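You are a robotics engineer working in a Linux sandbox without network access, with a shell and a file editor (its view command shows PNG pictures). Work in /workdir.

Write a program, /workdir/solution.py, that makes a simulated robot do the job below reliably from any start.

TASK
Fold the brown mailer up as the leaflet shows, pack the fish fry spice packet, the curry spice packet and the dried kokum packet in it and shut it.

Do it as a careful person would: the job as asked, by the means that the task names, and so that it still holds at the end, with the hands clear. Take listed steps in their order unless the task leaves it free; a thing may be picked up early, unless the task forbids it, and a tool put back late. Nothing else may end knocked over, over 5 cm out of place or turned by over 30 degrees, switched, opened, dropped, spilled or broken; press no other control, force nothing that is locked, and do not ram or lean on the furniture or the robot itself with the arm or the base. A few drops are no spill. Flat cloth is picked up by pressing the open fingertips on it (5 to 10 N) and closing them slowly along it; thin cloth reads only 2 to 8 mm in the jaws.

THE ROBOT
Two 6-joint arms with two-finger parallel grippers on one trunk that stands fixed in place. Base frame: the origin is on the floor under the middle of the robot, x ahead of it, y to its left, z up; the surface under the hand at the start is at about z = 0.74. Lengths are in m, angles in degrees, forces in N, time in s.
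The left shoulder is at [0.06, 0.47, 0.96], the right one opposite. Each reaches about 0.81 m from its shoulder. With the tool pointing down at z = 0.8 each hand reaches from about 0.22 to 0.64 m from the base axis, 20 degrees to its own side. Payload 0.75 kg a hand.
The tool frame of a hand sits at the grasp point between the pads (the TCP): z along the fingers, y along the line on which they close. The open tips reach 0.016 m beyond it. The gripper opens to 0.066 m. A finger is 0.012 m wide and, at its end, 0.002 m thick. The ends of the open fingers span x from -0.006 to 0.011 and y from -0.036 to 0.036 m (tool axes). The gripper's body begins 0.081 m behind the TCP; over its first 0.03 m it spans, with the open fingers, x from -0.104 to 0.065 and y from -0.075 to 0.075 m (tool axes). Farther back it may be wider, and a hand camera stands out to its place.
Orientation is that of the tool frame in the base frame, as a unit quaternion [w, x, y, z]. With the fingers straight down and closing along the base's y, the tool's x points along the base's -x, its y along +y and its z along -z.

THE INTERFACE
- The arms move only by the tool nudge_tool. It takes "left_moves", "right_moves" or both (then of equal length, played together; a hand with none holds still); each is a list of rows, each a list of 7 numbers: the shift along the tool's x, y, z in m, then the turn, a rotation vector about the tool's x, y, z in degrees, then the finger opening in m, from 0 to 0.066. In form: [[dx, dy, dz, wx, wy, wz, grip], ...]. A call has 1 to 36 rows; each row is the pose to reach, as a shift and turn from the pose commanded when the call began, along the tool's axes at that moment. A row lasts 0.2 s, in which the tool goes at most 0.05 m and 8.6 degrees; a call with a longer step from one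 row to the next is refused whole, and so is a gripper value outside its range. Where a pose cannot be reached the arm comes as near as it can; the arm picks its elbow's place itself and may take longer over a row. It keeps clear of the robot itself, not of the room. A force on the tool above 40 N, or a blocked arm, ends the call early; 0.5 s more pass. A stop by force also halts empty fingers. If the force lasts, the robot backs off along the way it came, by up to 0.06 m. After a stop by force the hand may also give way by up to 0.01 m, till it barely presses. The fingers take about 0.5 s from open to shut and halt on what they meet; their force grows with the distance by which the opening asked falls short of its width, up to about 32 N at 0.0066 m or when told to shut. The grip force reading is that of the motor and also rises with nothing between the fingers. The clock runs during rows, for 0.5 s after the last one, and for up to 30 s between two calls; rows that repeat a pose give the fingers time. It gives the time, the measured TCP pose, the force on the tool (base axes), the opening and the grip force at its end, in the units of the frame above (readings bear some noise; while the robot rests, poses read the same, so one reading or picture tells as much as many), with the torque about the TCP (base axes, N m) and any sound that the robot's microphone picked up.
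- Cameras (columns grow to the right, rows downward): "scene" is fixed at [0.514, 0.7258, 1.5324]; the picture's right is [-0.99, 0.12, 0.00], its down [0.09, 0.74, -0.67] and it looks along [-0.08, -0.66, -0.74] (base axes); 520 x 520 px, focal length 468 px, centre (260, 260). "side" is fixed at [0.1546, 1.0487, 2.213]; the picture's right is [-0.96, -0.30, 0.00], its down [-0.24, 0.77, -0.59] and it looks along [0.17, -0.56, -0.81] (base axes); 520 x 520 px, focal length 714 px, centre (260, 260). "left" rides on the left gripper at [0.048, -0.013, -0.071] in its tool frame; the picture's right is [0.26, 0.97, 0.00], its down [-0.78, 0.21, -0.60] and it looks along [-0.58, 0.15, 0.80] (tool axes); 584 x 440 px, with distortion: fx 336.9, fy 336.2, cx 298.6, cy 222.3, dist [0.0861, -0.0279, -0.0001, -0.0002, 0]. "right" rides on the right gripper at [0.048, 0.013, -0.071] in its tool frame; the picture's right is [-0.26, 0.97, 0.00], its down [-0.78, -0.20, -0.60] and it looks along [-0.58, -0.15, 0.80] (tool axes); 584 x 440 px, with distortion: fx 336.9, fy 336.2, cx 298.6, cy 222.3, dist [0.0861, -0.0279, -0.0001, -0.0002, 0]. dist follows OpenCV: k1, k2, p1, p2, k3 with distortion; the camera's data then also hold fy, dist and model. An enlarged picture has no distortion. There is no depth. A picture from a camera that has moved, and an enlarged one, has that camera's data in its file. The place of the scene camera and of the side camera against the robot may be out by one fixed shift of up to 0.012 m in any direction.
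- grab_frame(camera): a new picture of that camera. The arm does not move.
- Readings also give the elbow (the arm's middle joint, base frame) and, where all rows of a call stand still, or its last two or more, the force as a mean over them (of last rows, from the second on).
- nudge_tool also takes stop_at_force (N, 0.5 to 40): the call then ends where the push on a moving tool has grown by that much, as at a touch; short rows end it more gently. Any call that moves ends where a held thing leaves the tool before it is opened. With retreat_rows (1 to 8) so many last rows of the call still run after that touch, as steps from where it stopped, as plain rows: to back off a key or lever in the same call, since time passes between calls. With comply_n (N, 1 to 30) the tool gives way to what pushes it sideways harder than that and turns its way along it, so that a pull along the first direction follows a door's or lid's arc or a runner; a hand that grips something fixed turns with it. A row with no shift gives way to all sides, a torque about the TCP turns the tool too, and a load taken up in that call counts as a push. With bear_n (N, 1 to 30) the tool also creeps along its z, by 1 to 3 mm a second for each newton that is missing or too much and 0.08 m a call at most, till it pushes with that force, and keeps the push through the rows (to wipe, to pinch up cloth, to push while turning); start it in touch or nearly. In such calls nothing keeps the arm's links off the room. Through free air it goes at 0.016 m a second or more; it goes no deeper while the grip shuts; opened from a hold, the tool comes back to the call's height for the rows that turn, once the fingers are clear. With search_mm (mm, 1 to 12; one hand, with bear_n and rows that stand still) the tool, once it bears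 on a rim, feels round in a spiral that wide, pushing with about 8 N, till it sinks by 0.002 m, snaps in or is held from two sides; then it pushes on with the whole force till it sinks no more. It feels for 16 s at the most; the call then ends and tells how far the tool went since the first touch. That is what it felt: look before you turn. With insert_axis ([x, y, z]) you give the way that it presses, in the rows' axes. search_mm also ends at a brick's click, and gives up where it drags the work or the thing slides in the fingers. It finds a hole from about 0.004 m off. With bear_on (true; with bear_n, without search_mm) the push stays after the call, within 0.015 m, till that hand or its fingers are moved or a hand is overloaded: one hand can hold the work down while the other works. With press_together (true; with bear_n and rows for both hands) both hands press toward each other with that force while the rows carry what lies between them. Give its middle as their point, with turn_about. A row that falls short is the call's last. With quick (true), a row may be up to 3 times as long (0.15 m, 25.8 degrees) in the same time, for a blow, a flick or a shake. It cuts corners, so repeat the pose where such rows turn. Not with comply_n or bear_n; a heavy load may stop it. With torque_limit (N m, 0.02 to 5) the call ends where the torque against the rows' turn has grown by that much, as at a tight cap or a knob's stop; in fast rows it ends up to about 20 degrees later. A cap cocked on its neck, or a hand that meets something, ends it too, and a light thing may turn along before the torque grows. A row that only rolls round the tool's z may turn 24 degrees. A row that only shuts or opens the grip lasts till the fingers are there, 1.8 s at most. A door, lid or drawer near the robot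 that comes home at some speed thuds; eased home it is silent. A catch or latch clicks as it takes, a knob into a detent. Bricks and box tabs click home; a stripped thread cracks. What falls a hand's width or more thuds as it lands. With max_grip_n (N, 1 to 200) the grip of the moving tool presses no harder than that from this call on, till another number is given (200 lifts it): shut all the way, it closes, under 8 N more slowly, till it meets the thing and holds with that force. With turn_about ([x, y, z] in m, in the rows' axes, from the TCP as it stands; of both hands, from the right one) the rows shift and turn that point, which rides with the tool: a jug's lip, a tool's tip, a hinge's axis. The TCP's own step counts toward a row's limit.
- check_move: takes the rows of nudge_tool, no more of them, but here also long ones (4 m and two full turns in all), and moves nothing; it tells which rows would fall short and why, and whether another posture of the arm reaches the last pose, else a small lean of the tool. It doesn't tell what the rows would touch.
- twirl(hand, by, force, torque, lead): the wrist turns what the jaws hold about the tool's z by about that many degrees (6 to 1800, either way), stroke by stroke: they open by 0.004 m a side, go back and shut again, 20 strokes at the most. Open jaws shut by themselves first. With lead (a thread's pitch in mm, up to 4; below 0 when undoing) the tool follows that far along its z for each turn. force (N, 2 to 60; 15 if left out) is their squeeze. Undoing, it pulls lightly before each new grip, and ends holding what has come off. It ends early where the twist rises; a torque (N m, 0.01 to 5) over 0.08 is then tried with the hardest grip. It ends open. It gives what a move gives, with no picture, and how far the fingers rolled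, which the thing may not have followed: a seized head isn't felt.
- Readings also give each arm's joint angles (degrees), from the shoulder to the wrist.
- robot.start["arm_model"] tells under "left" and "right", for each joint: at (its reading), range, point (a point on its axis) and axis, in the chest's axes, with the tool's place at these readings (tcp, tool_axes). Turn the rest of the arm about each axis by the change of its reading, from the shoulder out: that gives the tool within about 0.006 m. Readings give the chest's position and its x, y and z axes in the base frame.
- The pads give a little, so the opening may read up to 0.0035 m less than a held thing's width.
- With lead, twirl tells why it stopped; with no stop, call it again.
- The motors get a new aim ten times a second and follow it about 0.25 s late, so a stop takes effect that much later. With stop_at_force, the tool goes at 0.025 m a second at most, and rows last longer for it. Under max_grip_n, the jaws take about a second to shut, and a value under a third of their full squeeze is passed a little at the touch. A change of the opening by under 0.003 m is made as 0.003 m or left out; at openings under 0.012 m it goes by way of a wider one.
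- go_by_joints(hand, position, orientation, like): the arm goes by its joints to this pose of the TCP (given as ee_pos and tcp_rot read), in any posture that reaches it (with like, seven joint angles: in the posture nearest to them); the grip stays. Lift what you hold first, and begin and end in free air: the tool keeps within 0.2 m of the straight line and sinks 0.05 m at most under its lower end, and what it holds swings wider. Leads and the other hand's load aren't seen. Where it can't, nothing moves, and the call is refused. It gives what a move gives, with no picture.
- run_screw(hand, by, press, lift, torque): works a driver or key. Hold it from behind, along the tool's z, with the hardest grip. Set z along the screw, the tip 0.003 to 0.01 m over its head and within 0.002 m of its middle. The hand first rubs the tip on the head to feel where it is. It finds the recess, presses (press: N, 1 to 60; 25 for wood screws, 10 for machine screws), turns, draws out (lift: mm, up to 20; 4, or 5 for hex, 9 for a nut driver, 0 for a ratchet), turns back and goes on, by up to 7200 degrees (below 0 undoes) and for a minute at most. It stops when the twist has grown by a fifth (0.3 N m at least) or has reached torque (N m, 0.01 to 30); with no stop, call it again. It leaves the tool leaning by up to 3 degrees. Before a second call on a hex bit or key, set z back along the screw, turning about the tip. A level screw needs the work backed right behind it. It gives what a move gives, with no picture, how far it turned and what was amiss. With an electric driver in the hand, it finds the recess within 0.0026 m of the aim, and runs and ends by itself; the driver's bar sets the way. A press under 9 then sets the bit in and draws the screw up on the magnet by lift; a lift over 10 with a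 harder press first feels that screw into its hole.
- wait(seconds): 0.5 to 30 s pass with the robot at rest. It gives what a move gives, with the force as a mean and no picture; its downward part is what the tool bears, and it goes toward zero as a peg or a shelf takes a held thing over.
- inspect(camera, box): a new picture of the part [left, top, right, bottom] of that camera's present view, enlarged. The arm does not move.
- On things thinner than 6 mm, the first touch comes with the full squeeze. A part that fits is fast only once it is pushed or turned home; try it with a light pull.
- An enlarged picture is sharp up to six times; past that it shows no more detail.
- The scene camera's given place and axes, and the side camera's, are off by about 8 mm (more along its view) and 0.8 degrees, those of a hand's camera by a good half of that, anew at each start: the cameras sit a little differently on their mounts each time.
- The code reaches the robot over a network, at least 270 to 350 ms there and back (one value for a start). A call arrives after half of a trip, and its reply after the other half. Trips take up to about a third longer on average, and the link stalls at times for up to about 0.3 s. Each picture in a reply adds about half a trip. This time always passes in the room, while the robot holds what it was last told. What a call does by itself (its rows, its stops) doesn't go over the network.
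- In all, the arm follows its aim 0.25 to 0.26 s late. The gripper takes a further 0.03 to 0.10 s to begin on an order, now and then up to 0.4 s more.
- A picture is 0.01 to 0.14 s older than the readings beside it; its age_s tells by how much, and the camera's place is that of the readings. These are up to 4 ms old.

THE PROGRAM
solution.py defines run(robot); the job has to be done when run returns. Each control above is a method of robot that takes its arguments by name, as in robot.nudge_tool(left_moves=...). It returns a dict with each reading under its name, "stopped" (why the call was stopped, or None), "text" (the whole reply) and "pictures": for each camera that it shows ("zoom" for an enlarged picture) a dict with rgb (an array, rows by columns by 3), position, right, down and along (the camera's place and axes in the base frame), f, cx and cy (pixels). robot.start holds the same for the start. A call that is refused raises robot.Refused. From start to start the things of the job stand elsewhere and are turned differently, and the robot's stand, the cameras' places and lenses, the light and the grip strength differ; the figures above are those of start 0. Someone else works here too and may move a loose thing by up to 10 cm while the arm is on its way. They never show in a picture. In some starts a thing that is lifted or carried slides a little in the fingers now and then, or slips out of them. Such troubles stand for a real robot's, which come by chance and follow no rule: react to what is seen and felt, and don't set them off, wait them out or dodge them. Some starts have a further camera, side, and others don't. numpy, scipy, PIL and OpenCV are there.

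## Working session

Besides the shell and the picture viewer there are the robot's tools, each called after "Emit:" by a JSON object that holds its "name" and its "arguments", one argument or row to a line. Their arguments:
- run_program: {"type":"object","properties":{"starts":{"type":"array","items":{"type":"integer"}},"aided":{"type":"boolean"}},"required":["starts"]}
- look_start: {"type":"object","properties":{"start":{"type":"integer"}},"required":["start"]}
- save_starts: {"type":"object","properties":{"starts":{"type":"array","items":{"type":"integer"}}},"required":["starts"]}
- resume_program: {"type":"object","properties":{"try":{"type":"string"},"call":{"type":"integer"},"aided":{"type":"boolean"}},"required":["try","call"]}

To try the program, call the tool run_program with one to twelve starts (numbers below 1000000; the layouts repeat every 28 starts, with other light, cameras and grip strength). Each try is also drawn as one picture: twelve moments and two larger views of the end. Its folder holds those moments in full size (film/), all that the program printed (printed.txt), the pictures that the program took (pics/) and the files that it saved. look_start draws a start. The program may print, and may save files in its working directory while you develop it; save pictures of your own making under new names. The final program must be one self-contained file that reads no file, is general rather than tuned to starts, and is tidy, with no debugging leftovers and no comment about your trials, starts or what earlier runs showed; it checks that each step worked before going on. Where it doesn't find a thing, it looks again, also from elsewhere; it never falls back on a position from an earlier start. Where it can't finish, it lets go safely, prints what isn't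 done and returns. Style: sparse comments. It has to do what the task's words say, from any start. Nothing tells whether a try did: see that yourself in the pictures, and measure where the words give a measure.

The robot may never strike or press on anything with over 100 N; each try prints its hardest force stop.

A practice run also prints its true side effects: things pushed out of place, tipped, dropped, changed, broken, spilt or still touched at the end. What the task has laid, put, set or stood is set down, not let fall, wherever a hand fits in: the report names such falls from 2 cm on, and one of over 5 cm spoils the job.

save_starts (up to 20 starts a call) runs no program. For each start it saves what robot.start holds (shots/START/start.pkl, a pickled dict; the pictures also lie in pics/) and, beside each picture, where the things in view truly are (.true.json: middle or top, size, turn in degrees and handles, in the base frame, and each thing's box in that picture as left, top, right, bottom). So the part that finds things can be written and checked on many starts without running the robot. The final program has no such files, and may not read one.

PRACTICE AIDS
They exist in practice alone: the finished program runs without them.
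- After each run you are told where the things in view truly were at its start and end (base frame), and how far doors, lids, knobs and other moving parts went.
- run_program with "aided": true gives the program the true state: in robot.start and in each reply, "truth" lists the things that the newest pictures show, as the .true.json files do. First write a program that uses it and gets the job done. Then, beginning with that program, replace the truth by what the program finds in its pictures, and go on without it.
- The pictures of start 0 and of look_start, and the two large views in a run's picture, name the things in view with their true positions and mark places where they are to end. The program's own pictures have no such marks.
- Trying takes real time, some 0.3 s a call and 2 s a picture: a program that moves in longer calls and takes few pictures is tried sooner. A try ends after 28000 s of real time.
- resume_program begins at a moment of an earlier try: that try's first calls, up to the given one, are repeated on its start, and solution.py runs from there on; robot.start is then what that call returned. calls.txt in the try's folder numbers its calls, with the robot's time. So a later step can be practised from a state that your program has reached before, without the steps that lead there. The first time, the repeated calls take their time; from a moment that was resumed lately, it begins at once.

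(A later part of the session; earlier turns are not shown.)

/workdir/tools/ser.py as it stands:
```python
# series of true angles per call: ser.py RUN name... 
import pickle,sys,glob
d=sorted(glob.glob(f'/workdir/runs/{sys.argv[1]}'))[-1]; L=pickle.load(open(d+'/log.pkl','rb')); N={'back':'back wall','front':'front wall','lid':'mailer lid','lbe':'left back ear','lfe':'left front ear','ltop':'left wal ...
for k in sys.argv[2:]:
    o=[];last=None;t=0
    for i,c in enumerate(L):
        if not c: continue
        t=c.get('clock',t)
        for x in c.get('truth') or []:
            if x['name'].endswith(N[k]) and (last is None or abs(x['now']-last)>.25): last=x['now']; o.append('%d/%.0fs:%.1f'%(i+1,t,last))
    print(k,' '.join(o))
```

```bash
cd /workdir && for s in 0 25 11 18 2 7; do echo "== $s"; python3 tools/ser.py 071_start$s back | sed -E 's/.*:(14[0-9.]+|15[0-9.]+) /\1 /' | cut -c1-260; grep -E "variant|120|rolled|dragged|pressed|TROUBLE|pried.*ltop|>> (left_side|right_side|right_ears|pack)" runs/071_start$s/notes.txt | sed -E 's/ (lid|tuck|[lr]wing|rbe|rfe|lbe|lfe|front)=[^ ]*//g; s/  */ /g; s/ up \[[^]]*\]//; s/ low \[[^]]*\]//; s/\| [-0-9]+ [-0-9]+ [-0-9]+ [-0-9/]+//; s/ click / c/; s/ [lr]out=90//g' | awk '/>> right_side/{r=1} {if(r){gsub(/ l(in|top)=[0-9]+/,"")} printf "%s; ", $0}' | cut -c1-1500; echo; done
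```

```text
== 0
148.0 65/129s:76.5 88/172s:76.1 101/203s:75.8 114/224s:74.6 119/233s:74.1 122/241s:78.0 123/243s:90.5 124/246s:80.9 137/273s:80.6 150/300s:81.0 151/302s:88.0 171/342s:89.0 174/348s:89.3
variant 0; 106 look l -38/-36/120/125/m54/m64/m125/m127 2 1 0.2 back=76(76); 120 flap free  back=74; 124 246s >> left_side; 131 pried -6.1/-0.2 -0.5/0.2 26.3/52.6  back=81 lin=38 ltop=14; 137 120  back=81 lin=108 ltop=14; 138 rolled  back=80 lin=133 ltop=20; 143 dragged F [-1. -5. 6.] c0  back=81 lin=120 ltop=60; 148 pressed F [-3. -9. 27.] c0  back=81 lin=107 ltop=70; 150 pressed F [-5. -8. 26.] c0  back=81 lin=101 ltop=79; 155 310s >> right_ears; 183 367s >> right_side; 199 120  rin=13 rtop=99; 200 rolled  rin=60 rtop=99; 205 dragged F [0. 6. 5.] c1  rin=100 rtop=80; 208 415s >> pack; 

== 25
148.7 77/150s:80.0 78/152s:79.7 80/155s:79.2 86/165s:78.4 100/193s:78.0 101/195s:77.6 102/196s:77.1 109/206s:76.8 118/234s:76.5 122/241s:76.2 131/258s:74.3 139/275s:75.6 159/312s:73.9 160/314s:72.8 168/332s:80.1 169/334s:90.5 170/336s:81.1 179/351s:80.8 185/36
variant 0; 120 look l -77/-81/-61/-34/m67/m123/m142/m118 -0 6 0.0 back=77(76); 172 338s >> left_side; 179 pried -6.8/-1.4 -4.9/-1.4 23.5/51.9  back=81 lin=28 ltop=17; 185 120  back=80 lin=53 ltop=65; 186 rolled  back=80 lin=82 lout=89 ltop=80; 191 dragged F [-1. -6. 4.] c0  back=80 lin=111 ltop=69; 196 pressed F [-5. -9. 26.] c0  back=80 lin=107 ltop=73; 198 pressed F [-5. -9. 23.] c0  back=81 lin=101 ltop=79; 205 dragged F [-0. -6. 6.] c0  back=81 lin=107 ltop=73; 210 pressed F [-3. -8. 25.] c1  back=81 lin=100 ltop=80; 215 430s >> right_ears; 243 488s >> right_side; 259 120  rin=12 rtop=98; 260 rolled  rin=58 rtop=99; 265 dragged F [-1. 0. 8.] c0  rin=96 rout=89 rtop=76; 270 pressed F [-4. -4. 33.] c0  rin=107 rout=80 rtop=13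; 272 pressed F [-2. 1. 31.] c0  rin=112 rout=82 rtop=10; TROUBLE a move was cut short [('right_latch', 1345), ('latch', 1239), ('drag_home', 1196), ('go', 201), ('go', 294), ('play', 289)]; 287 573s >> right_ears1; TROUBLE the right flap stays flat on the table [('right_flap', 1332)]; 

== 11
150.1 65/134s:78.8 66/135s:79.1 68/138s:78.6 87/174s:78.3 103/209s:78.0 114/227s:76.0 119/236s:75.5 122/244s:77.1 123/246s:87.2 124/249s:82.4 138/278s:82.0 146/294s:82.3 148/298s:85.9 149/300s:88.2 169/339s:89.3 243/495s:88.7
variant 1; 120 flap free  back=76; 124 249s >> left_side; 131 pried -7.3/1.7 -2.0/1.7 25.7/54.4  back=82 lin=39 ltop=14; 137 120  back=82 lin=97 ltop=24; 138 rolled  back=82 lin=133 ltop=22; 143 dragged F [-1. -6. 5.] c0  back=82 lin=120 ltop=60; 148 pressed F [-6. -9. 30.] c1  back=86 lin=85 ltop=95; 153 308s >> right_ears; 155 look l 120/m107 2 2 -0.6 back=89 lout=93 ltop=81(94) lin=97(85); 181 364s >> right_side; 197 120  rin=13 rtop=99; 198 rolled  rin=56 rtop=99; 203 dragged F [-2. -3. 1.] c0  rin=107 rtop=70; 208 pressed F [-4. -1. 31.] c0  rin=105 rtop=71; 210 pressed F [-2. -2. 28.] c0  rin=105 rtop=71; 217 dragged F [-1. -2. 3.] c0  rin=106 rtop=70; 222 pressed F [-2. 4. 34.] c0  rin=104 rtop=72; 224 pressed F [-5. -8. 29.] c0  rin=104 rtop=72; 231 dragged F [1. 1. 1.] c0  rin=110 rtop=69; 236 pressed F [-5. -7. 27.] c0  rin=109 rtop=70; 238 pressed F [-3. 2. 29.] c0  rin=109 rtop=70; TROUBLE the right side wall does not latch [('right_latch', 1345), ('latch', 1247)]; 249 505s >> right_ears1; 249 505s >> right_side1; TROUBLE a move was cut short [('right_side', 1342), ('roll_over', 1178), ('go', 201), ('go', 294), ('play', 289)]; 

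== 18
150.9 65/131s:77.7 94/180s:77.4 101/196s:77.7 102/204s:78.7 114/222s:76.9 119/233s:76.4 122/241s:70.4 123/243s:70.7 125/247s:69.8 128/255s:75.7 129/257s:87.4 130/259s:83.0 143/287s:81.7 145/290s:82.0 155/311s:88.2 175/350s:89.7
variant 1; 120 flap free  back=76; 130 259s >> left_side; 137 pried -7.0/0.2 -0.8/0.2 26.9/51.6  back=83 lin=34 ltop=17; 143 120  back=82 lin=50 ltop=67; 144 rolled  back=82 lin=75 ltop=84; 149 dragged F [-1. -7. 5.] c0  back=82 lin=109 ltop=71; 154 pressed F [-2. -8. 26.] c1  back=82 lin=94 ltop=86; 159 318s >> right_ears; 161 look l 134/m120 3 -6 -0.8 back=89 lout=89 ltop=80(87) lin=96(93); 187 376s >> right_side; 202 120  rin=12 rtop=99; 203 rolled  rin=61 rtop=99; 208 dragged F [1. 8. 5.] c0  rin=103 rtop=78; 213 pressed F [ 1. 17. 28.] c1  rin=86 rtop=95; 217 436s >> pack; 

== 2
148.7 75/149s:79.5 78/153s:78.9 90/172s:78.4 99/191s:78.1 100/192s:77.7 112/222s:77.2 124/241s:75.5 129/251s:75.2 132/259s:80.5 133/261s:90.0 134/263s:82.6 147/291s:82.0 173/346s:88.1 196/391s:89.8 273/554s:88.6
variant 2; 134 263s >> left_side; 141 pried -7.3/0.4 0.7/0.8 27.8/52.5  back=82 lin=34 ltop=18; 147 120  back=82 lin=47 ltop=70; 148 rolled  back=82 lin=76 ltop=84; 153 dragged F [-0. -5. 4.] c0  back=82 lin=108 ltop=72; 158 pressed F [-5. -9. 30.] c0  back=82 lin=108 ltop=70; 160 pressed F [ -6. -10. 27.] c0  back=82 lin=108 ltop=70; 167 dragged F [ 0. -7. 5.] c0  back=82 lin=109 ltop=71; 172 pressed F [ -4. -10. 25.] c1  back=82 lin=95 ltop=85; 177 353s >> right_ears; 211 425s >> right_side; 227 120  rin=13 rtop=99; 228 rolled  rin=58 rtop=99; 233 dragged F [-1. -3. 3.] c0  rin=109 rtop=69; 238 pressed F [-6. -7. 30.] c0  rin=108 rtop=71; 240 pressed F [-5. -8. 28.] c0  rin=108 rtop=71; 247 dragged F [1. 2. 1.] c0  rin=109 rtop=69; 252 pressed F [-3.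 -5. 29.] c0  rin=108 rtop=70; 254 pressed F [-2. -3. 28.] c0  rin=109 rtop=70; 261 dragged F [-1. -2. 0.] c0  rin=107 rtop=70; 266 pressed F [-3. 1. 32.] c0  rin=105 rtop=71; 268 pressed F [-1. 4. 31.] c0  rin=105 rtop=71; TROUBLE the right side wall does not latch [('right_latch', 1345), ('latch', 1247)]; 279 563s >> right_ears1; 279 563s >> right_side1; 287 120  rin=106 rtop=70; 288 rolled  rin=88 rout=89 rtop=73; 293 dragged F [-0. 5. 4.] c0  rin=102 rtop=78; 298 pressed F [-6. -0. 24.] c1  rin=86 rtop=95; 302 611s >> pack; 

== 7
150.1 80/163s:78.6 81/164s:78.2 83/167s:77.9 121/248s:77.1 128/257s:75.8 133/267s:75.4 136/275s:70.9 139/281s:69.8 142/288s:77.5 143/290s:88.0 144/292s:83.5 157/320s:83.1 160/325s:82.7 168/343s:88.1 181/366s:88.4 189/386s:89.5
variant 2; 120 look l -43/-49/97/95/m56/m54/m102/m108 5 1 0.7 back=78(78); 144 292s >> left_side; 151 pried -7.9/0.8 -0.5/0.8 26.8/52.8  back=83 lin=37 ltop=15; 157 120  back=83 lin=60 ltop=59; 158 rolled  back=83 lin=72 lout=89 ltop=86; 163 dragged F [ 0. -6. 5.] c0  back=83 lin=106 ltop=74; 168 pressed F [-2. -8. 25.] c1  back=88 lin=86 ltop=95; 173 353s >> right_ears; 201 411s >> right_side; 216 120  rin=12 rtop=99; 217 rolled  rin=57 rtop=99; 222 dragged F [-1. 5. 4.] c0  rin=104 rtop=76; 227 pressed F [-2. 13. 29.] c1  rin=86 rtop=95; 231 474s >> pack; 
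```

```bash
cd /workdir && for s in 11 2 25 0; do echo "== $s"; awk '/>> right_side$/,/TROUBLE|>> pack/' runs/071_start$s/notes.txt | sed -E 's/ (lid|tuck|[lr]wing|lout|ltop|lin|lbe|lfe|front|back|rbe|rfe)=[^ ]*//g; s/  */ /g; s/\[ /[/g; s/ click 0//' | cut -c1-150 | head -$([ $s = 0 ] && echo 14 || echo 20); done
```

```text
== 11
181 364s >> right_side
184 carried | 327 111 0 3/0
188 look l 93/m-55 0 1 -0.4 rout=27 rtop=18? rin=11(3)?
194 look r 137 2 2 -0.3 rout=25 rtop=20? rin=2(3)?
hold off [-1. 4. 9.]
196 under | 327 111 0 3/1 rin=3 rout=25 rtop=17
197 120 | 328 112 -1 3/0 rin=13 rout=90 rtop=99
198 rolled | 327 113 -1 3/0 rin=56 rout=90 rtop=99
198 399s >> right_latch
200 pinched up [-15.5 -105.7 17.8] low [-15.5 -97.5 17.8] F [2. 4. 2.] | 330 111 -1 4/0 rin=111 rout=90 rtop=69
202 pushed up [-13.3 -124.7 21.7] low [-13.2 -106.4 21.6] F [1. 4. -2.] | 329 98 -1 5/0 rin=107 rout=90 rtop=70
203 dragged up [-15.4 -131.3 5.1] low [-15.2 -113. 4.5] F [-2. -3. 1.] | 328 91 -1 5/0 rin=107 rout=90 rtop=70
205 hover up [39.8 -112.8 91.4] low [-2.7 -100.1 68.6] F [0. 3. -1.] | 330 101 -1 3/0 rin=107 rout=90 rtop=70
206 landed up [39.7 -113.5 78.9] low [-2.7 -100.9 56. ] F [-3. -2. 6.] | 329 100 0 3/0 rin=106 rout=90 rtop=70
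207 closed up [40.6 -112.2 78.6] low [-0.6 -103.5 55.5] F [1. 6. 10.] | 326 97 0 6/0 rin=107 rout=90 rtop=70
208 pressed up [40.8 -112.4 78.2] low [-1.4 -103.5 54.7] F [-4. -1. 31.] | 326 97 0 6/0 rin=105 rout=90 rtop=71
209 closed up [41. -111. 78.4] low [-0.3 -105.7 56.2] F [1. 0. 2.] | 322 95 -1 8/0 rin=107 rout=90 rtop=70
210 pressed up [41.2 -111.5 77.8] low [-1.5 -105.8 54.3] F [-2. -2. 28.] | 322 94 0 8/0 rin=105 rout=90 rtop=71
214 pinched up [-17.6 -107.9 10.6] low [-17.7 -99.3 10.4] F [-0. -1. 0.] | 325 109 0 5/0 rin=111 rout=90 rtop=69
216 pushed up [-13.6 -125.4 20.5] low [-13.5 -105.1 20.4] F [3. 6. -2.] | 327 99 -1 6/0 rin=106 rout=90 rtop=70
== 2
211 425s >> right_side
214 carried | 324 111 -1 2/0
218 look l 123/m-166 4 1 0.1 rout=29
224 look r 134 6 0 -0.2 rout=30 rtop=4(1)?
hold off [-2. 4. 9.]
226 under | 324 111 -1 2/0 rout=31
227 120 | 324 111 -1 2/0 rin=13 rout=90 rtop=99
228 rolled | 324 112 -1 2/0 rin=58 rout=90 rtop=99
228 459s >> right_latch
230 pinched up [-13.6 -106.4 16.6] low [-13.6 -98.1 16.6] F [1. 1. 1.] | 329 109 -1 2/0 rin=110 rout=90 rtop=70
232 pushed up [-13.1 -125.9 18.6] low [-13. -107.7 18.4] F [2. 6. -1.] | 329 98 -1 4/0 rin=109 rout=90 rtop=69
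233 dragged up [-15.2 -131.7 5. ] low [-15. -113.6 4.5] F [-1. -3. 3.] | 327 92 -1 4/0 rin=109 rout=90 rtop=69
235 hover up [41.2 -113.2 88.4] low [-1.3 -100.8 65.5] F [-1. -2. 0.] | 328 100 -1 2/0 rin=109 rout=90 rtop=70
236 landed up [40.3 -113.7 80.2] low [-2.7 -100.4 57. ] F [-1. 1. 8.] | 328 99 0 2/0 rin=109 rout=90 rtop=70
237 closed up [40.5 -110.9 79.5] low [-0.8 -102.4 56.6] F [1. 3. 8.] | 327 98 0 3/0 rin=109 rout=90 rtop=70
238 pressed up [40.9 -110.9 79.3] low [-1.4 -102. 55.6] F [-6. -7. 30.] | 326 98 0 3/0 rin=108 rout=90 rtop=71
239 closed up [41.4 -110.9 79.7] low [-0.6 -105.8 57. ] F [-2. -6. 4.] | 321 94 -1 7/0 rin=109 rout=90 rtop=70
240 pressed up [41.1 -111. 79.1] low [-1.8 -105. 55.4] F [-5. -8. 28.] | 321 94 0 7/0 rin=108 rout=90 rtop=71
244 pinched up [-16.4 -106.9 13.8] low [-16.5 -98.6 13.8] F [0. -1. 0.] | 326 109 0 3/0 rin=110 rout=90 rtop=70
246 pushed up [-12.6 -126.8 18.9] low [-12.5 -108.2 18.8] F [2. 6. -3.] | 327 98 -1 5/0 rin=110 rout=90 rtop=69
== 25
243 488s >> right_side
246 carried | 329 107 -1 2/0
250 look l 122/m107 2 4 0.1 rout=28 rtop=10? rin=7(3)?
256 look r 136 2 4 0.1 rout=26 rtop=14? rin=4(3)?
hold off [4. 5. 8.]
258 under | 329 107 -1 2/0 rin=3 rout=27 rtop=13
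259 120 | 329 107 -1 2/0 rin=12 rout=90 rtop=98
260 rolled | 330 107 -1 2/0 rin=58 rout=90 rtop=99
260 523s >> right_latch
262 pinched up [-15.2 -106.8 16.1] low [-15.2 -98.7 16. ] F [1. -0. 1.] | 333 105 -1 2/0 rin=112 rout=90 rtop=69
264 pushed up [-14.5 -126.2 20.4] low [-14.4 -107.7 20.2] F [3. 5. -1.] | 334 87 0 3/0 rin=95 rout=89 rtop=76
265 dragged up [-13.9 -127.9 13. ] low [-13.7 -108.7 12.8] F [-1. 0. 8.] | 335 85 -1 2/0 rin=96 rout=89 rtop=76
267 hover up [40.3 -111.7 94.4] low [-2.1 -99.2 71.4] F [-2. -6. 3.] | 320 80 -1 26/0 rin=67 rout=75 rtop=49
268 landed up [39.7 -111.5 90.2] low [-2.2 -99.5 67.6] F [-1. 2. 16.] | 320 80 -1 26/0 rin=95 rout=78 rtop=24
269 closed up [40.3 -106.9 90.9] low [-2.1 -99.1 67.4] F [-3. -4. 15.] | 320 80 -1 26/0 rin=96 rout=78 rtop=24
270 pressed up [39.5 -106.1 87.5] low [-2.4 -98.5 65.2] F [-4. -4. 33.] | 320 80 -1 26/0 rin=107 rout=80 rtop=13
271 closed up [38.7 -105.8 88.5] low [-1.9 -101.1 66.7] F [1. 6. 5.] | 321 77 -1 26/0 rin=87 rout=78 rtop=33
272 pressed up [38.8 -106.1 84.8] low [-1.9 -101.6 63.1] F [-2. 1. 31.] | 321 76 -1 26/0 rin=112 rout=82 rtop=10
TROUBLE a move was cut short [('right_latch', 1345), ('latch', 1239), ('drag_home', 1196), ('go', 201), ('go', 294), ('play', 289)]
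== 0
183 367s >> right_side
186 carried | 327 110 0 3/0
190 look l 99 2 -0 -0.7 rout=32
196 look r 98/m80 3 3 0.5 rout=30 rtop=3(1)? rin=3(1)?
hold off [-4. -4. 6.]
198 under | 327 113 2 2/1 rout=31
199 120 | 328 115 -1 3/0 rin=13 rout=90 rtop=99
200 rolled | 328 116 -1 3/0 rin=60 rout=90 rtop=99
200 401s >> right_latch
202 pinched up [-18.1 -101.8 17.2] low [-18.1 -93.7 17.3] F [1. 4. 1.] | 328 117 -1 3/0 rin=112 rout=90 rtop=68
204 pushed up [-20.3 -114.5 22.1] low [-20.5 -93.3 22.2] F [2. 12. -1.] | 326 115 2 2/1 rin=110 rout=90 rtop=69
205 dragged up [-21.7 -116.1 13.3] low [-21.8 -95. 13.4] F [0. 6. 5.] click 1 | 325 115 -1 2/0 rin=100 rout=90 rtop=80
208 415s >> pack
```

```bash
cd /workdir && for r in 071_start11 071_start0; do python3 - $r <<'E'
import pickle,sys,numpy as np
L=pickle.load(open(f'/workdir/runs/{sys.argv[1]}/log.pkl','rb'))
for i in range(189,207):
    c=L[i]
    if 'left_ee_pos' in c: print(i+1,c['call'][0][:5],[k[0] for k in c['call'][1] if 'moves' in k],np.round(np.array(c['left_ee_pos'])*1e3),np.round(c['left_contact_force']),np.round(np.array(c['right_ee_pos'])*1e3),np.round(c['right_contact_force']))
E
done; sed -n 1,60p tools/model.py
```

```text
190 nudge ['l'] [305. 216. 836.] [ 1. -0.  1.] [ 299. -227.  979.] [ 1.  2. -0.]
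191 nudge ['l'] [306. 215. 831.] [-1. -0. 22.] [ 299. -227.  979.] [ 2.  2. -0.]
192 nudge ['l'] [305. 217. 832.] [ 1. -2. 12.] [ 299. -227.  979.] [ 2.  2. -0.]
193 nudge ['r'] [305. 218. 832.] [ 1. -1. 12.] [224. -61. 922.] [-0. -3.  1.]
195 nudge ['r'] [305. 218. 832.] [ 1. -2. 13.] [ 317. -186.  876.] [ 3.  2. -2.]
196 nudge ['r'] [304. 218. 832.] [ 1. -1. 13.] [ 313. -114.  806.] [-1. -2.  2.]
197 nudge ['r'] [304. 218. 832.] [ 0. -1. 12.] [319.  22. 818.] [-2. -4.  3.]
198 nudge ['r'] [304. 218. 832.] [-0. -1. 11.] [317.  17. 799.] [2. 7. 0.]
199 nudge ['r'] [304. 218. 832.] [-0. -1. 12.] [316.  14. 775.] [-1.  2.  4.]
200 nudge ['r'] [305. 220. 831.] [ 1.  1. 12.] [319.  10. 774.] [2. 4. 2.]
201 nudge ['r'] [305. 220. 830.] [ 1.  1. 10.] [315.   7. 777.] [ 3.  9. -3.]
202 nudge ['r'] [302. 222. 825.] [0. 0. 1.] [322.  -4. 778.] [ 1.  4. -2.]
203 nudge ['r'] [301. 222. 825.] [-0. -1.  1.] [320. -10. 761.] [-2. -3.  1.]
204 nudge ['r'] [301. 222. 825.] [ 0. -0.  2.] [317.  -2. 816.] [ 3.  6. -2.]
205 nudge ['r'] [301. 222. 824.] [-1.  0.  1.] [348.  16. 837.] [ 0.  3. -1.]
206 nudge ['r'] [300. 223. 824.] [ 0. -0.  0.] [348.  15. 824.] [-3. -2.  6.]
207 nudge ['r'] [300. 223. 824.] [ 0.  0. -0.] [348.  15. 824.] [ 1.  6. 10.]
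191 nudge ['l'] [306. 205. 914.] [ 2. -1. -1.] [ 304. -222.  978.] [ 2.  2. -0.]
192 nudge ['l'] [307. 205. 838.] [-1. -0.  1.] [ 304. -222.  978.] [1. 2. 0.]
193 nudge ['l'] [307. 204. 832.] [-2. -1. 20.] [ 304. -222.  978.] [ 2.  1. -0.]
194 nudge ['l'] [307. 205. 832.] [ 1. -2. 10.] [ 304. -222.  978.] [ 1.  1. -0.]
195 nudge ['r'] [307. 205. 832.] [ 0. -2. 11.] [221. -59. 923.] [-1. -2. -0.]
197 nudge ['r'] [307. 206. 832.] [ 1. -1. 11.] [ 317. -186.  866.] [ 2.  3. -2.]
198 nudge ['r'] [307. 206. 832.] [-0. -1. 10.] [ 311. -116.  799.] [-2. -3.  1.]
199 nudge ['r'] [307. 206. 832.] [-0. -2. 12.] [322.  31. 816.] [-2. -5.  3.]
200 nudge ['r'] [307. 206. 832.] [-1. -1. 11.] [318.  25. 795.] [ 4.  7. -0.]
201 nudge ['r'] [307. 206. 832.] [ 0. -2. 10.] [317.  23. 772.] [-1.  2.  5.]
202 nudge ['r'] [306. 206. 832.] [ 1. -2. 10.] [317.  22. 772.] [1. 4. 1.]
203 nudge ['r'] [306. 206. 832.] [-1.  0. 12.] [317.  18. 776.] [ 2.  9. -3.]
204 nudge ['r'] [306. 206. 832.] [ 0. -2. 10.] [316.  15. 777.] [ 2. 12. -1.]
205 nudge ['r'] [305. 205. 832.] [ 1. -6.  7.] [314.  14. 768.] [0. 6. 5.]
206 nudge ['r'] [305. 205. 832.] [ 0. -3. 12.] [318.   4. 815.] [ 3.  5. -2.]
207 nudge ['l', 'r'] [303. 205. 900.] [-0.  1. -1.] [319.   5. 885.] [ 0.  0. -2.]
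import sys; sys.path.insert(0,'/workdir/tools')
from b import *
from PIL import Image, ImageDraw
def _panels():
    P={'base':(None,None,None,[(-.0515,-.103),(.0515,-.103),(.0515,.103),(-.0515,.103)])}
    rect=lambda x0,x1,y0,y1:[(x0,y0),(x1,y0),(x1,y1),(x0,y1)]
    P['front']=('base',(-.0515,0),(0,1),rect(-.125,-.0515,-.1,.1))
    P['back']=('base',(.0515,0),(0,-1),rect(.0515,.125,-.1,.1))
    P['lid']=('back',(.125,0),(0,-1),rect(.125,.224,-.0924,.0924))
    P['tuck']=('lid',(.224,0),(0,-1),[(.224,-.088),(.272,-.088),(.286,-.082),(.292,-.068),(.292,.068),(.286,.082),(.272,.088),(.224,.088)])
    for n,s in (('l',1),('r',-1)):
        m=lambda Q,k=1:[(k*x,s*y) for x,y in Q]
        ear=[(.0545,.1),(.1225,.1),(.1225,.12),(.105,.148),(.0545,.148)]
        P[n+'fe']=('front',(0,s*.1),(s,0),m(ear,-1)); P[n+'be']=('back',(0,s*.1),(s,0),m(ear))
        P[n+'out']=('base',(0,s*.1032),(s,0),m(rect(-.053,.053,.1032,.1763)))
        P[n+'top']=(n+'out',(0,s*.1763),(s,0),m(rect(-.049,.049,.1763,.1833)))
        P[n+'in']=(n+'top',(0,s*.1833),(s,0),m([(-.049,.1833),(.049,.1833),(.0465,.2555),(-.0465,.2555)]))
        P[n+'wing']=('lid',(0,s*.0924),(s,0),m([(.127,.0924),(.217,.0924),(.194,.156),(.17,.155),(.143,.126)]))
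    return P
PANELS=_panels()
def frames(A):
    F={}
    for n,(par,piv,ax,poly) in PANELS.items():
        if par is None: F[n]=(np.eye(3),np.array([0,0,.0015])); continue
        R,t=F[par]; Q=Rv(np.radians(A.get(n,0))*np.array([*ax,0.])); p=np.array([*piv,0.])
        F[n]=(R@Q,t+R@(p-Q@p))
    return F
def _hp(poly):
    V=np.array(poly); E=np.roll(V,-1,0)-V; N=np.c_[E[:,1],-E[:,0]]; N/=np.linalg.norm(N,axis=1)[:,None]
    if (N@(V.mean(0))-(N*V).sum(1)).max()>0: N=-N
    return N,(N*V).sum(1)
HP={n:_hp(p[3]) for n,p in PANELS.items()}
def pdist(X,F,n):
    R,t=F[n]; L=(X-t)@R; N,c=HP[n]; d=(L[...,:2]@N.T-c).max(-1); z=np.abs(L[...,2])-.0015
    return np.where((d<0)&(z<0),np.maximum(d,z),np.hypot(np.maximum(d,0),np.maximum(z,0)))
def _box(x,y,z,h):
    ax=[np.linspace(a,b,int(np.ceil((b-a)/h))+1) for a,b in(x,y,z)]; G=np.stack(np.meshgrid(*ax,indexing='ij'),-1).reshape(-1,3)
    on=sum((G[:,i]==ax[i][0])|(G[:,i]==ax[i][-1]) for i in range(3))
    return G[on>=2]
def cloud(w,hand='left',h=.005):
    P=[];S=[]
    for s in np.arange(0,.0971,h*.8):
        x0,x1=-.006-.316*min(s,.076),.006+.276*min(s,.076); y0,y1=w/2+.052*s,w/2+.002+.36*min(s,.065)
        for k in(1,-1):
            for x in(x0,(x0+x1)/2,x1):
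                for y in(y0,y1): P.append([x,k*y,.016-s]); S.append(s)
    cy=-.013*SIDE[hand]
    B=np.vstack([_box((-.025,.025),(-.075,.075),(-.107,-.081),h),_box((-.04,.03),(-.035,.035),(-.14,-.107),h*1.5),_box((-.108,-.06),(-.022,.022),(-.14,-.09),h),_box((-.06,-.03),(-.022,.022),(-.14,-.11),h*1.5),_box((.04,.065),(cy-.018,cy+.018),(-.097,-.071),h),_box((-.03,.03),(-.035,.035),(-.225,-.14),h*2)])
    return np.vstack([P,B]),np.r_[S,np.full(len(B),.1)]
def clear(p,R,w,A,hand='left',skip=.012,only=None):
    C,S=cloud(w,hand); X=p+C@R.T; F=frames(A); X=X[S>=skip]
    d={n:pdist(X,F,n).min() for n in PANELS}; d['table']=X[:,2].min()
    return d
def show(scenes,out='/workdir/view/m1.png',views=((0,0),(90,0),(0,90)),px=220,k=520,c=(0,0,.1)):
    im=Image.new('RGB',(px*len(scenes),px*len(views)),'white'); D=ImageDraw.Draw(im)
    for i,(A,hands,*lab) in enumerate(scenes):
        F=frames(A)
        for j,(az,el) in enumerate(views):
            V=Rz(az)@Ry(el); f=lambda X:[(i*px+px/2-k*q[1],j*px+px/2-k*q[2]) for q in (np.atleast_2d(X)-c)@V]
            for n,pp in PANELS.items():
```

```bash
cd /workdir && for s in 25 11 2; do echo "== $s"; awk '/TROUBLE/{t=1} t' runs/071_start$s/notes.txt | sed -E 's/ (lid|tuck|[lr]wing|lout|ltop|lin|lbe|lfe|front|back)=[^ ]*//g; s/  */ /g; s/\[ /[/g; s/ click 0//' | cut -c1-170 | head -16; done; echo; grep -n -A32 ">> front_wall" runs/071_start25/notes.txt | sed -E 's/ (lid|tuck|[lr]wing|[lr]be)=[^ ]*//g; s/  */ /g' | cut -c1-150
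```

```text
== 25
TROUBLE a move was cut short [('right_latch', 1345), ('latch', 1239), ('drag_home', 1196), ('go', 201), ('go', 294), ('play', 289)]
277 557s >> trouble1
jump left True [1. 1. 3.]
jump right True [1. 0. 5.]
287 look l -5/-11/-2/m119/m103/m111 2 4 0.7 rfe=92 rbe=92 rtop=2(42)? rin=3(63)?
287 573s >> right_ears1
289 look l 123/m106 3 5 0.3 rfe=90 rbe=88 rout=6 rtop=-5? rin=1(63)?
292 wall held 8.3 | 329 97 0 21/0 rbe=93 rfe=92
293 carried | 329 97 -1 21/0 rbe=93 rfe=92
295 carried | 372 238 0 -4/0 rbe=93 rfe=92
297 look r 89/m92 -0 4 0.2 rfe=86 rbe=86 rout=6(50)? rtop=-5(41)? rin=1(63)?
297 592s >> right_flap1
299 look r 94/m77 -0 -0 0.4 rfe=85? rbe=88 rout=7? rtop=-5(41)? rin=1(63)?
300 carried | 371 237 24 -4/11 rout=50 rtop=41
302 under | 372 237 25 -4/11 rout=50 rtop=41
303 carried | 369 236 -1 -4/0 rin=63 rout=50 rtop=41
== 11
TROUBLE the right side wall does not latch [('right_latch', 1345), ('latch', 1247)]
241 491s >> trouble1
249 look l 23/18/13/m96/m95/m91 1 -0 0.2 rfe=91 rbe=94 rout=12 rtop=-6(52)? rin=-7(63)?
249 505s >> right_ears1
249 505s >> right_flap1
249 505s >> right_side1
252 look l 96/m81 3 2 0.3 rfe=89 rbe=94 rout=7 rtop=-11? rin=-11(63)?
255 wall held 8.6 | 312 100 -1 13/0 rbe=89 rfe=89
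256 carried | 311 100 -1 13/0 rbe=89 rfe=89
258 carried | 326 110 -1 2/0 rbe=89 rfe=89
262 look l 92/m-203 2 -1 0.2 rfe=90 rbe=93 rout=7 rtop=-11? rin=-11(63)?
268 look r 82/m65 3 3 0.4 rfe=92 rbe=93? rout=6? rtop=-10(52)? rin=-11(63)?
hold off [-0. -2. 7.]
TROUBLE a move was cut short [('right_side', 1342), ('roll_over', 1178), ('go', 201), ('go', 294), ('play', 289)]
FAILED Trouble('a move was cut short') [('right_side', 1342), ('roll_over', 1178), ('go', 201), ('go', 294), ('play', 289)]
== 2
TROUBLE the right side wall does not latch [('right_latch', 1345), ('latch', 1247)]
271 549s >> trouble1
279 look l 59/64/64/m99/m102/m97 5 -1 -0.1 rfe=91? rbe=91? rout=25 rtop=5(70)? rin=17?
279 563s >> right_ears1
279 563s >> right_flap1
279 563s >> right_side1
284 look r 109 6 -2 0.0 rfe=86(90) rbe=88 rout=25? rtop=4(70)? rin=17?
hold off [-1. -3. 5.]
286 under | 319 101 -1 8/0 rfe=90 rout=90 rtop=70
287 120 | 319 101 -1 8/0 rbe=90 rfe=90 rin=106 rout=90 rtop=70
288 rolled | 319 101 -1 8/0 rbe=89 rfe=89 rin=88 rout=89 rtop=73
288 584s >> right_latch1
290 pinched up [-19.2 -102.1 15.1] low [-19.2 -93.8 15.1] F [3. 6. 0.] | 318 101 -1 7/0 rbe=90 rfe=90 rin=111 rout=90 rtop=69
292 pushed up [-19.5 -115. 22. ] low [-19.6 -93.9 22.1] F [3. 12. -4.] | 318 100 0 7/1 rbe=90 rfe=90 rin=110 rout=90 rtop=70
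293 dragged up [-20.4 -115.2 12.2] low [-20.4 -93.8 12.3] F [-0. 5. 4.] | 318 100 -1 7/0 rbe=90 rfe=90 rin=102 rout=90 rtop=78
295 hover up [34.5 -101.5 90.6] low [-8.5 -88.6 68.2] F [-2. 1. 1.] | 318 100 0 7/0 rbe=90 rfe=90 rin=101 rout=90 rtop=79

28:82 157s >> front_wall
29-88 look l 170 0 5 -0.0 back=81(78)
30-hold off [ 1. -3. 6.]
31-93 pried -8.2/-0.5 3.4/-0.4 32.4/41.3 | 385 227 -1 -4/0 back=78 lfe=68
32-96 look l 140/148/148 0 6 0.6 back=81(78) lfe=33(32)
33-99 pinched 1.8 | 385 227 -1 -4/0 back=78 lfe=49
34-100 farthest w 7.8 | 393 225 3 -6/2 back=78 front=33 lfe=46 rout=2
35-105 look l 88/127 -1 5 0.0 front=15(15) back=78(77) lfe=32(33)
36-110 look l 148 -1 5 1.0 front=15(15) back=78(77) lfe=32(33)
37-hold off [-1. -1. 6.]
38-116 front held | 415 216 4 -14/3 back=77 front=114 lfe=25 rfe=-4 rout=3
39-120 look l -77/-81/-61/-34/m67/m123/m142/m118 -0 6 0.0 front=69(66) back=77(76) lfe=22(25)
40-130 look l 155/m143 -1 5 0.1 front=67(66) back=75 lfe=22(25)
41-135 look l 145 -0 6 0.2 front=67(66) back=75(74) lfe=22(25)
42-hold off [-4. -1. 6.]
43-140 front held | 412 227 -1 -16/0 back=76 front=135 rfe=-10
44-144 look l -46/-44/-21/8/m47/m90/m133/m137 0 5 0.5 front=83(80) back=76(76) lfe=13(11) rfe=-6(-1)
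45-154 look l 136/m125 0 5 1.1 front=77(79) back=75 lfe=11(11) rfe=-6(-1)?
46-155 305s >> hold_front
47-157 look l 176 -1 5 1.0 front=82 back=75 lfe=13(11) rfe=-7(-1)
48-160 front pinched 2.3 | 394 233 0 -6/0 back=73 front=89 lfe=11
49-162 look l 184/m170 -0 5 0.7 front=89(88) back=74(73) lfe=13(11)
50-162 315s >> left_ears
51-165 flap pinched 3.4 | 397 230 0 -8/0 back=73 front=89 lfe=172
52-166 flap free | 397 230 0 -8/0 back=73 front=89 lfe=94
53-169 flap pinched 2.6 | 395 230 -1 -7/0 back=90 front=90 lfe=94
54-170 flap free | 395 230 0 -7/0 back=81 front=90 lfe=94
55-172 look l 160/164/179 -0 6 0.8 front=89(90) back=82(81) lfe=94(94)
56-172 338s >> left_side
57-174 look l 191 -0 5 0.7 front=90(90) back=82(81) lfe=95(94)
58-179 pried -6.8/-1.4 -4.9/-1.4 23.5/51.9 | 395 230 -1 -7/0 back=81 front=90 lfe=94 lin=28 ltop=17
59-182 look l 88/87/89/m71/m71/m71 0 4 0.7 front=90(90) back=82(81) lfe=96(94) lin=13(9)?
60-184 under | 396 229 -1 -7/0 back=81 front=90 lfe=94 lin=29 ltop=15
```

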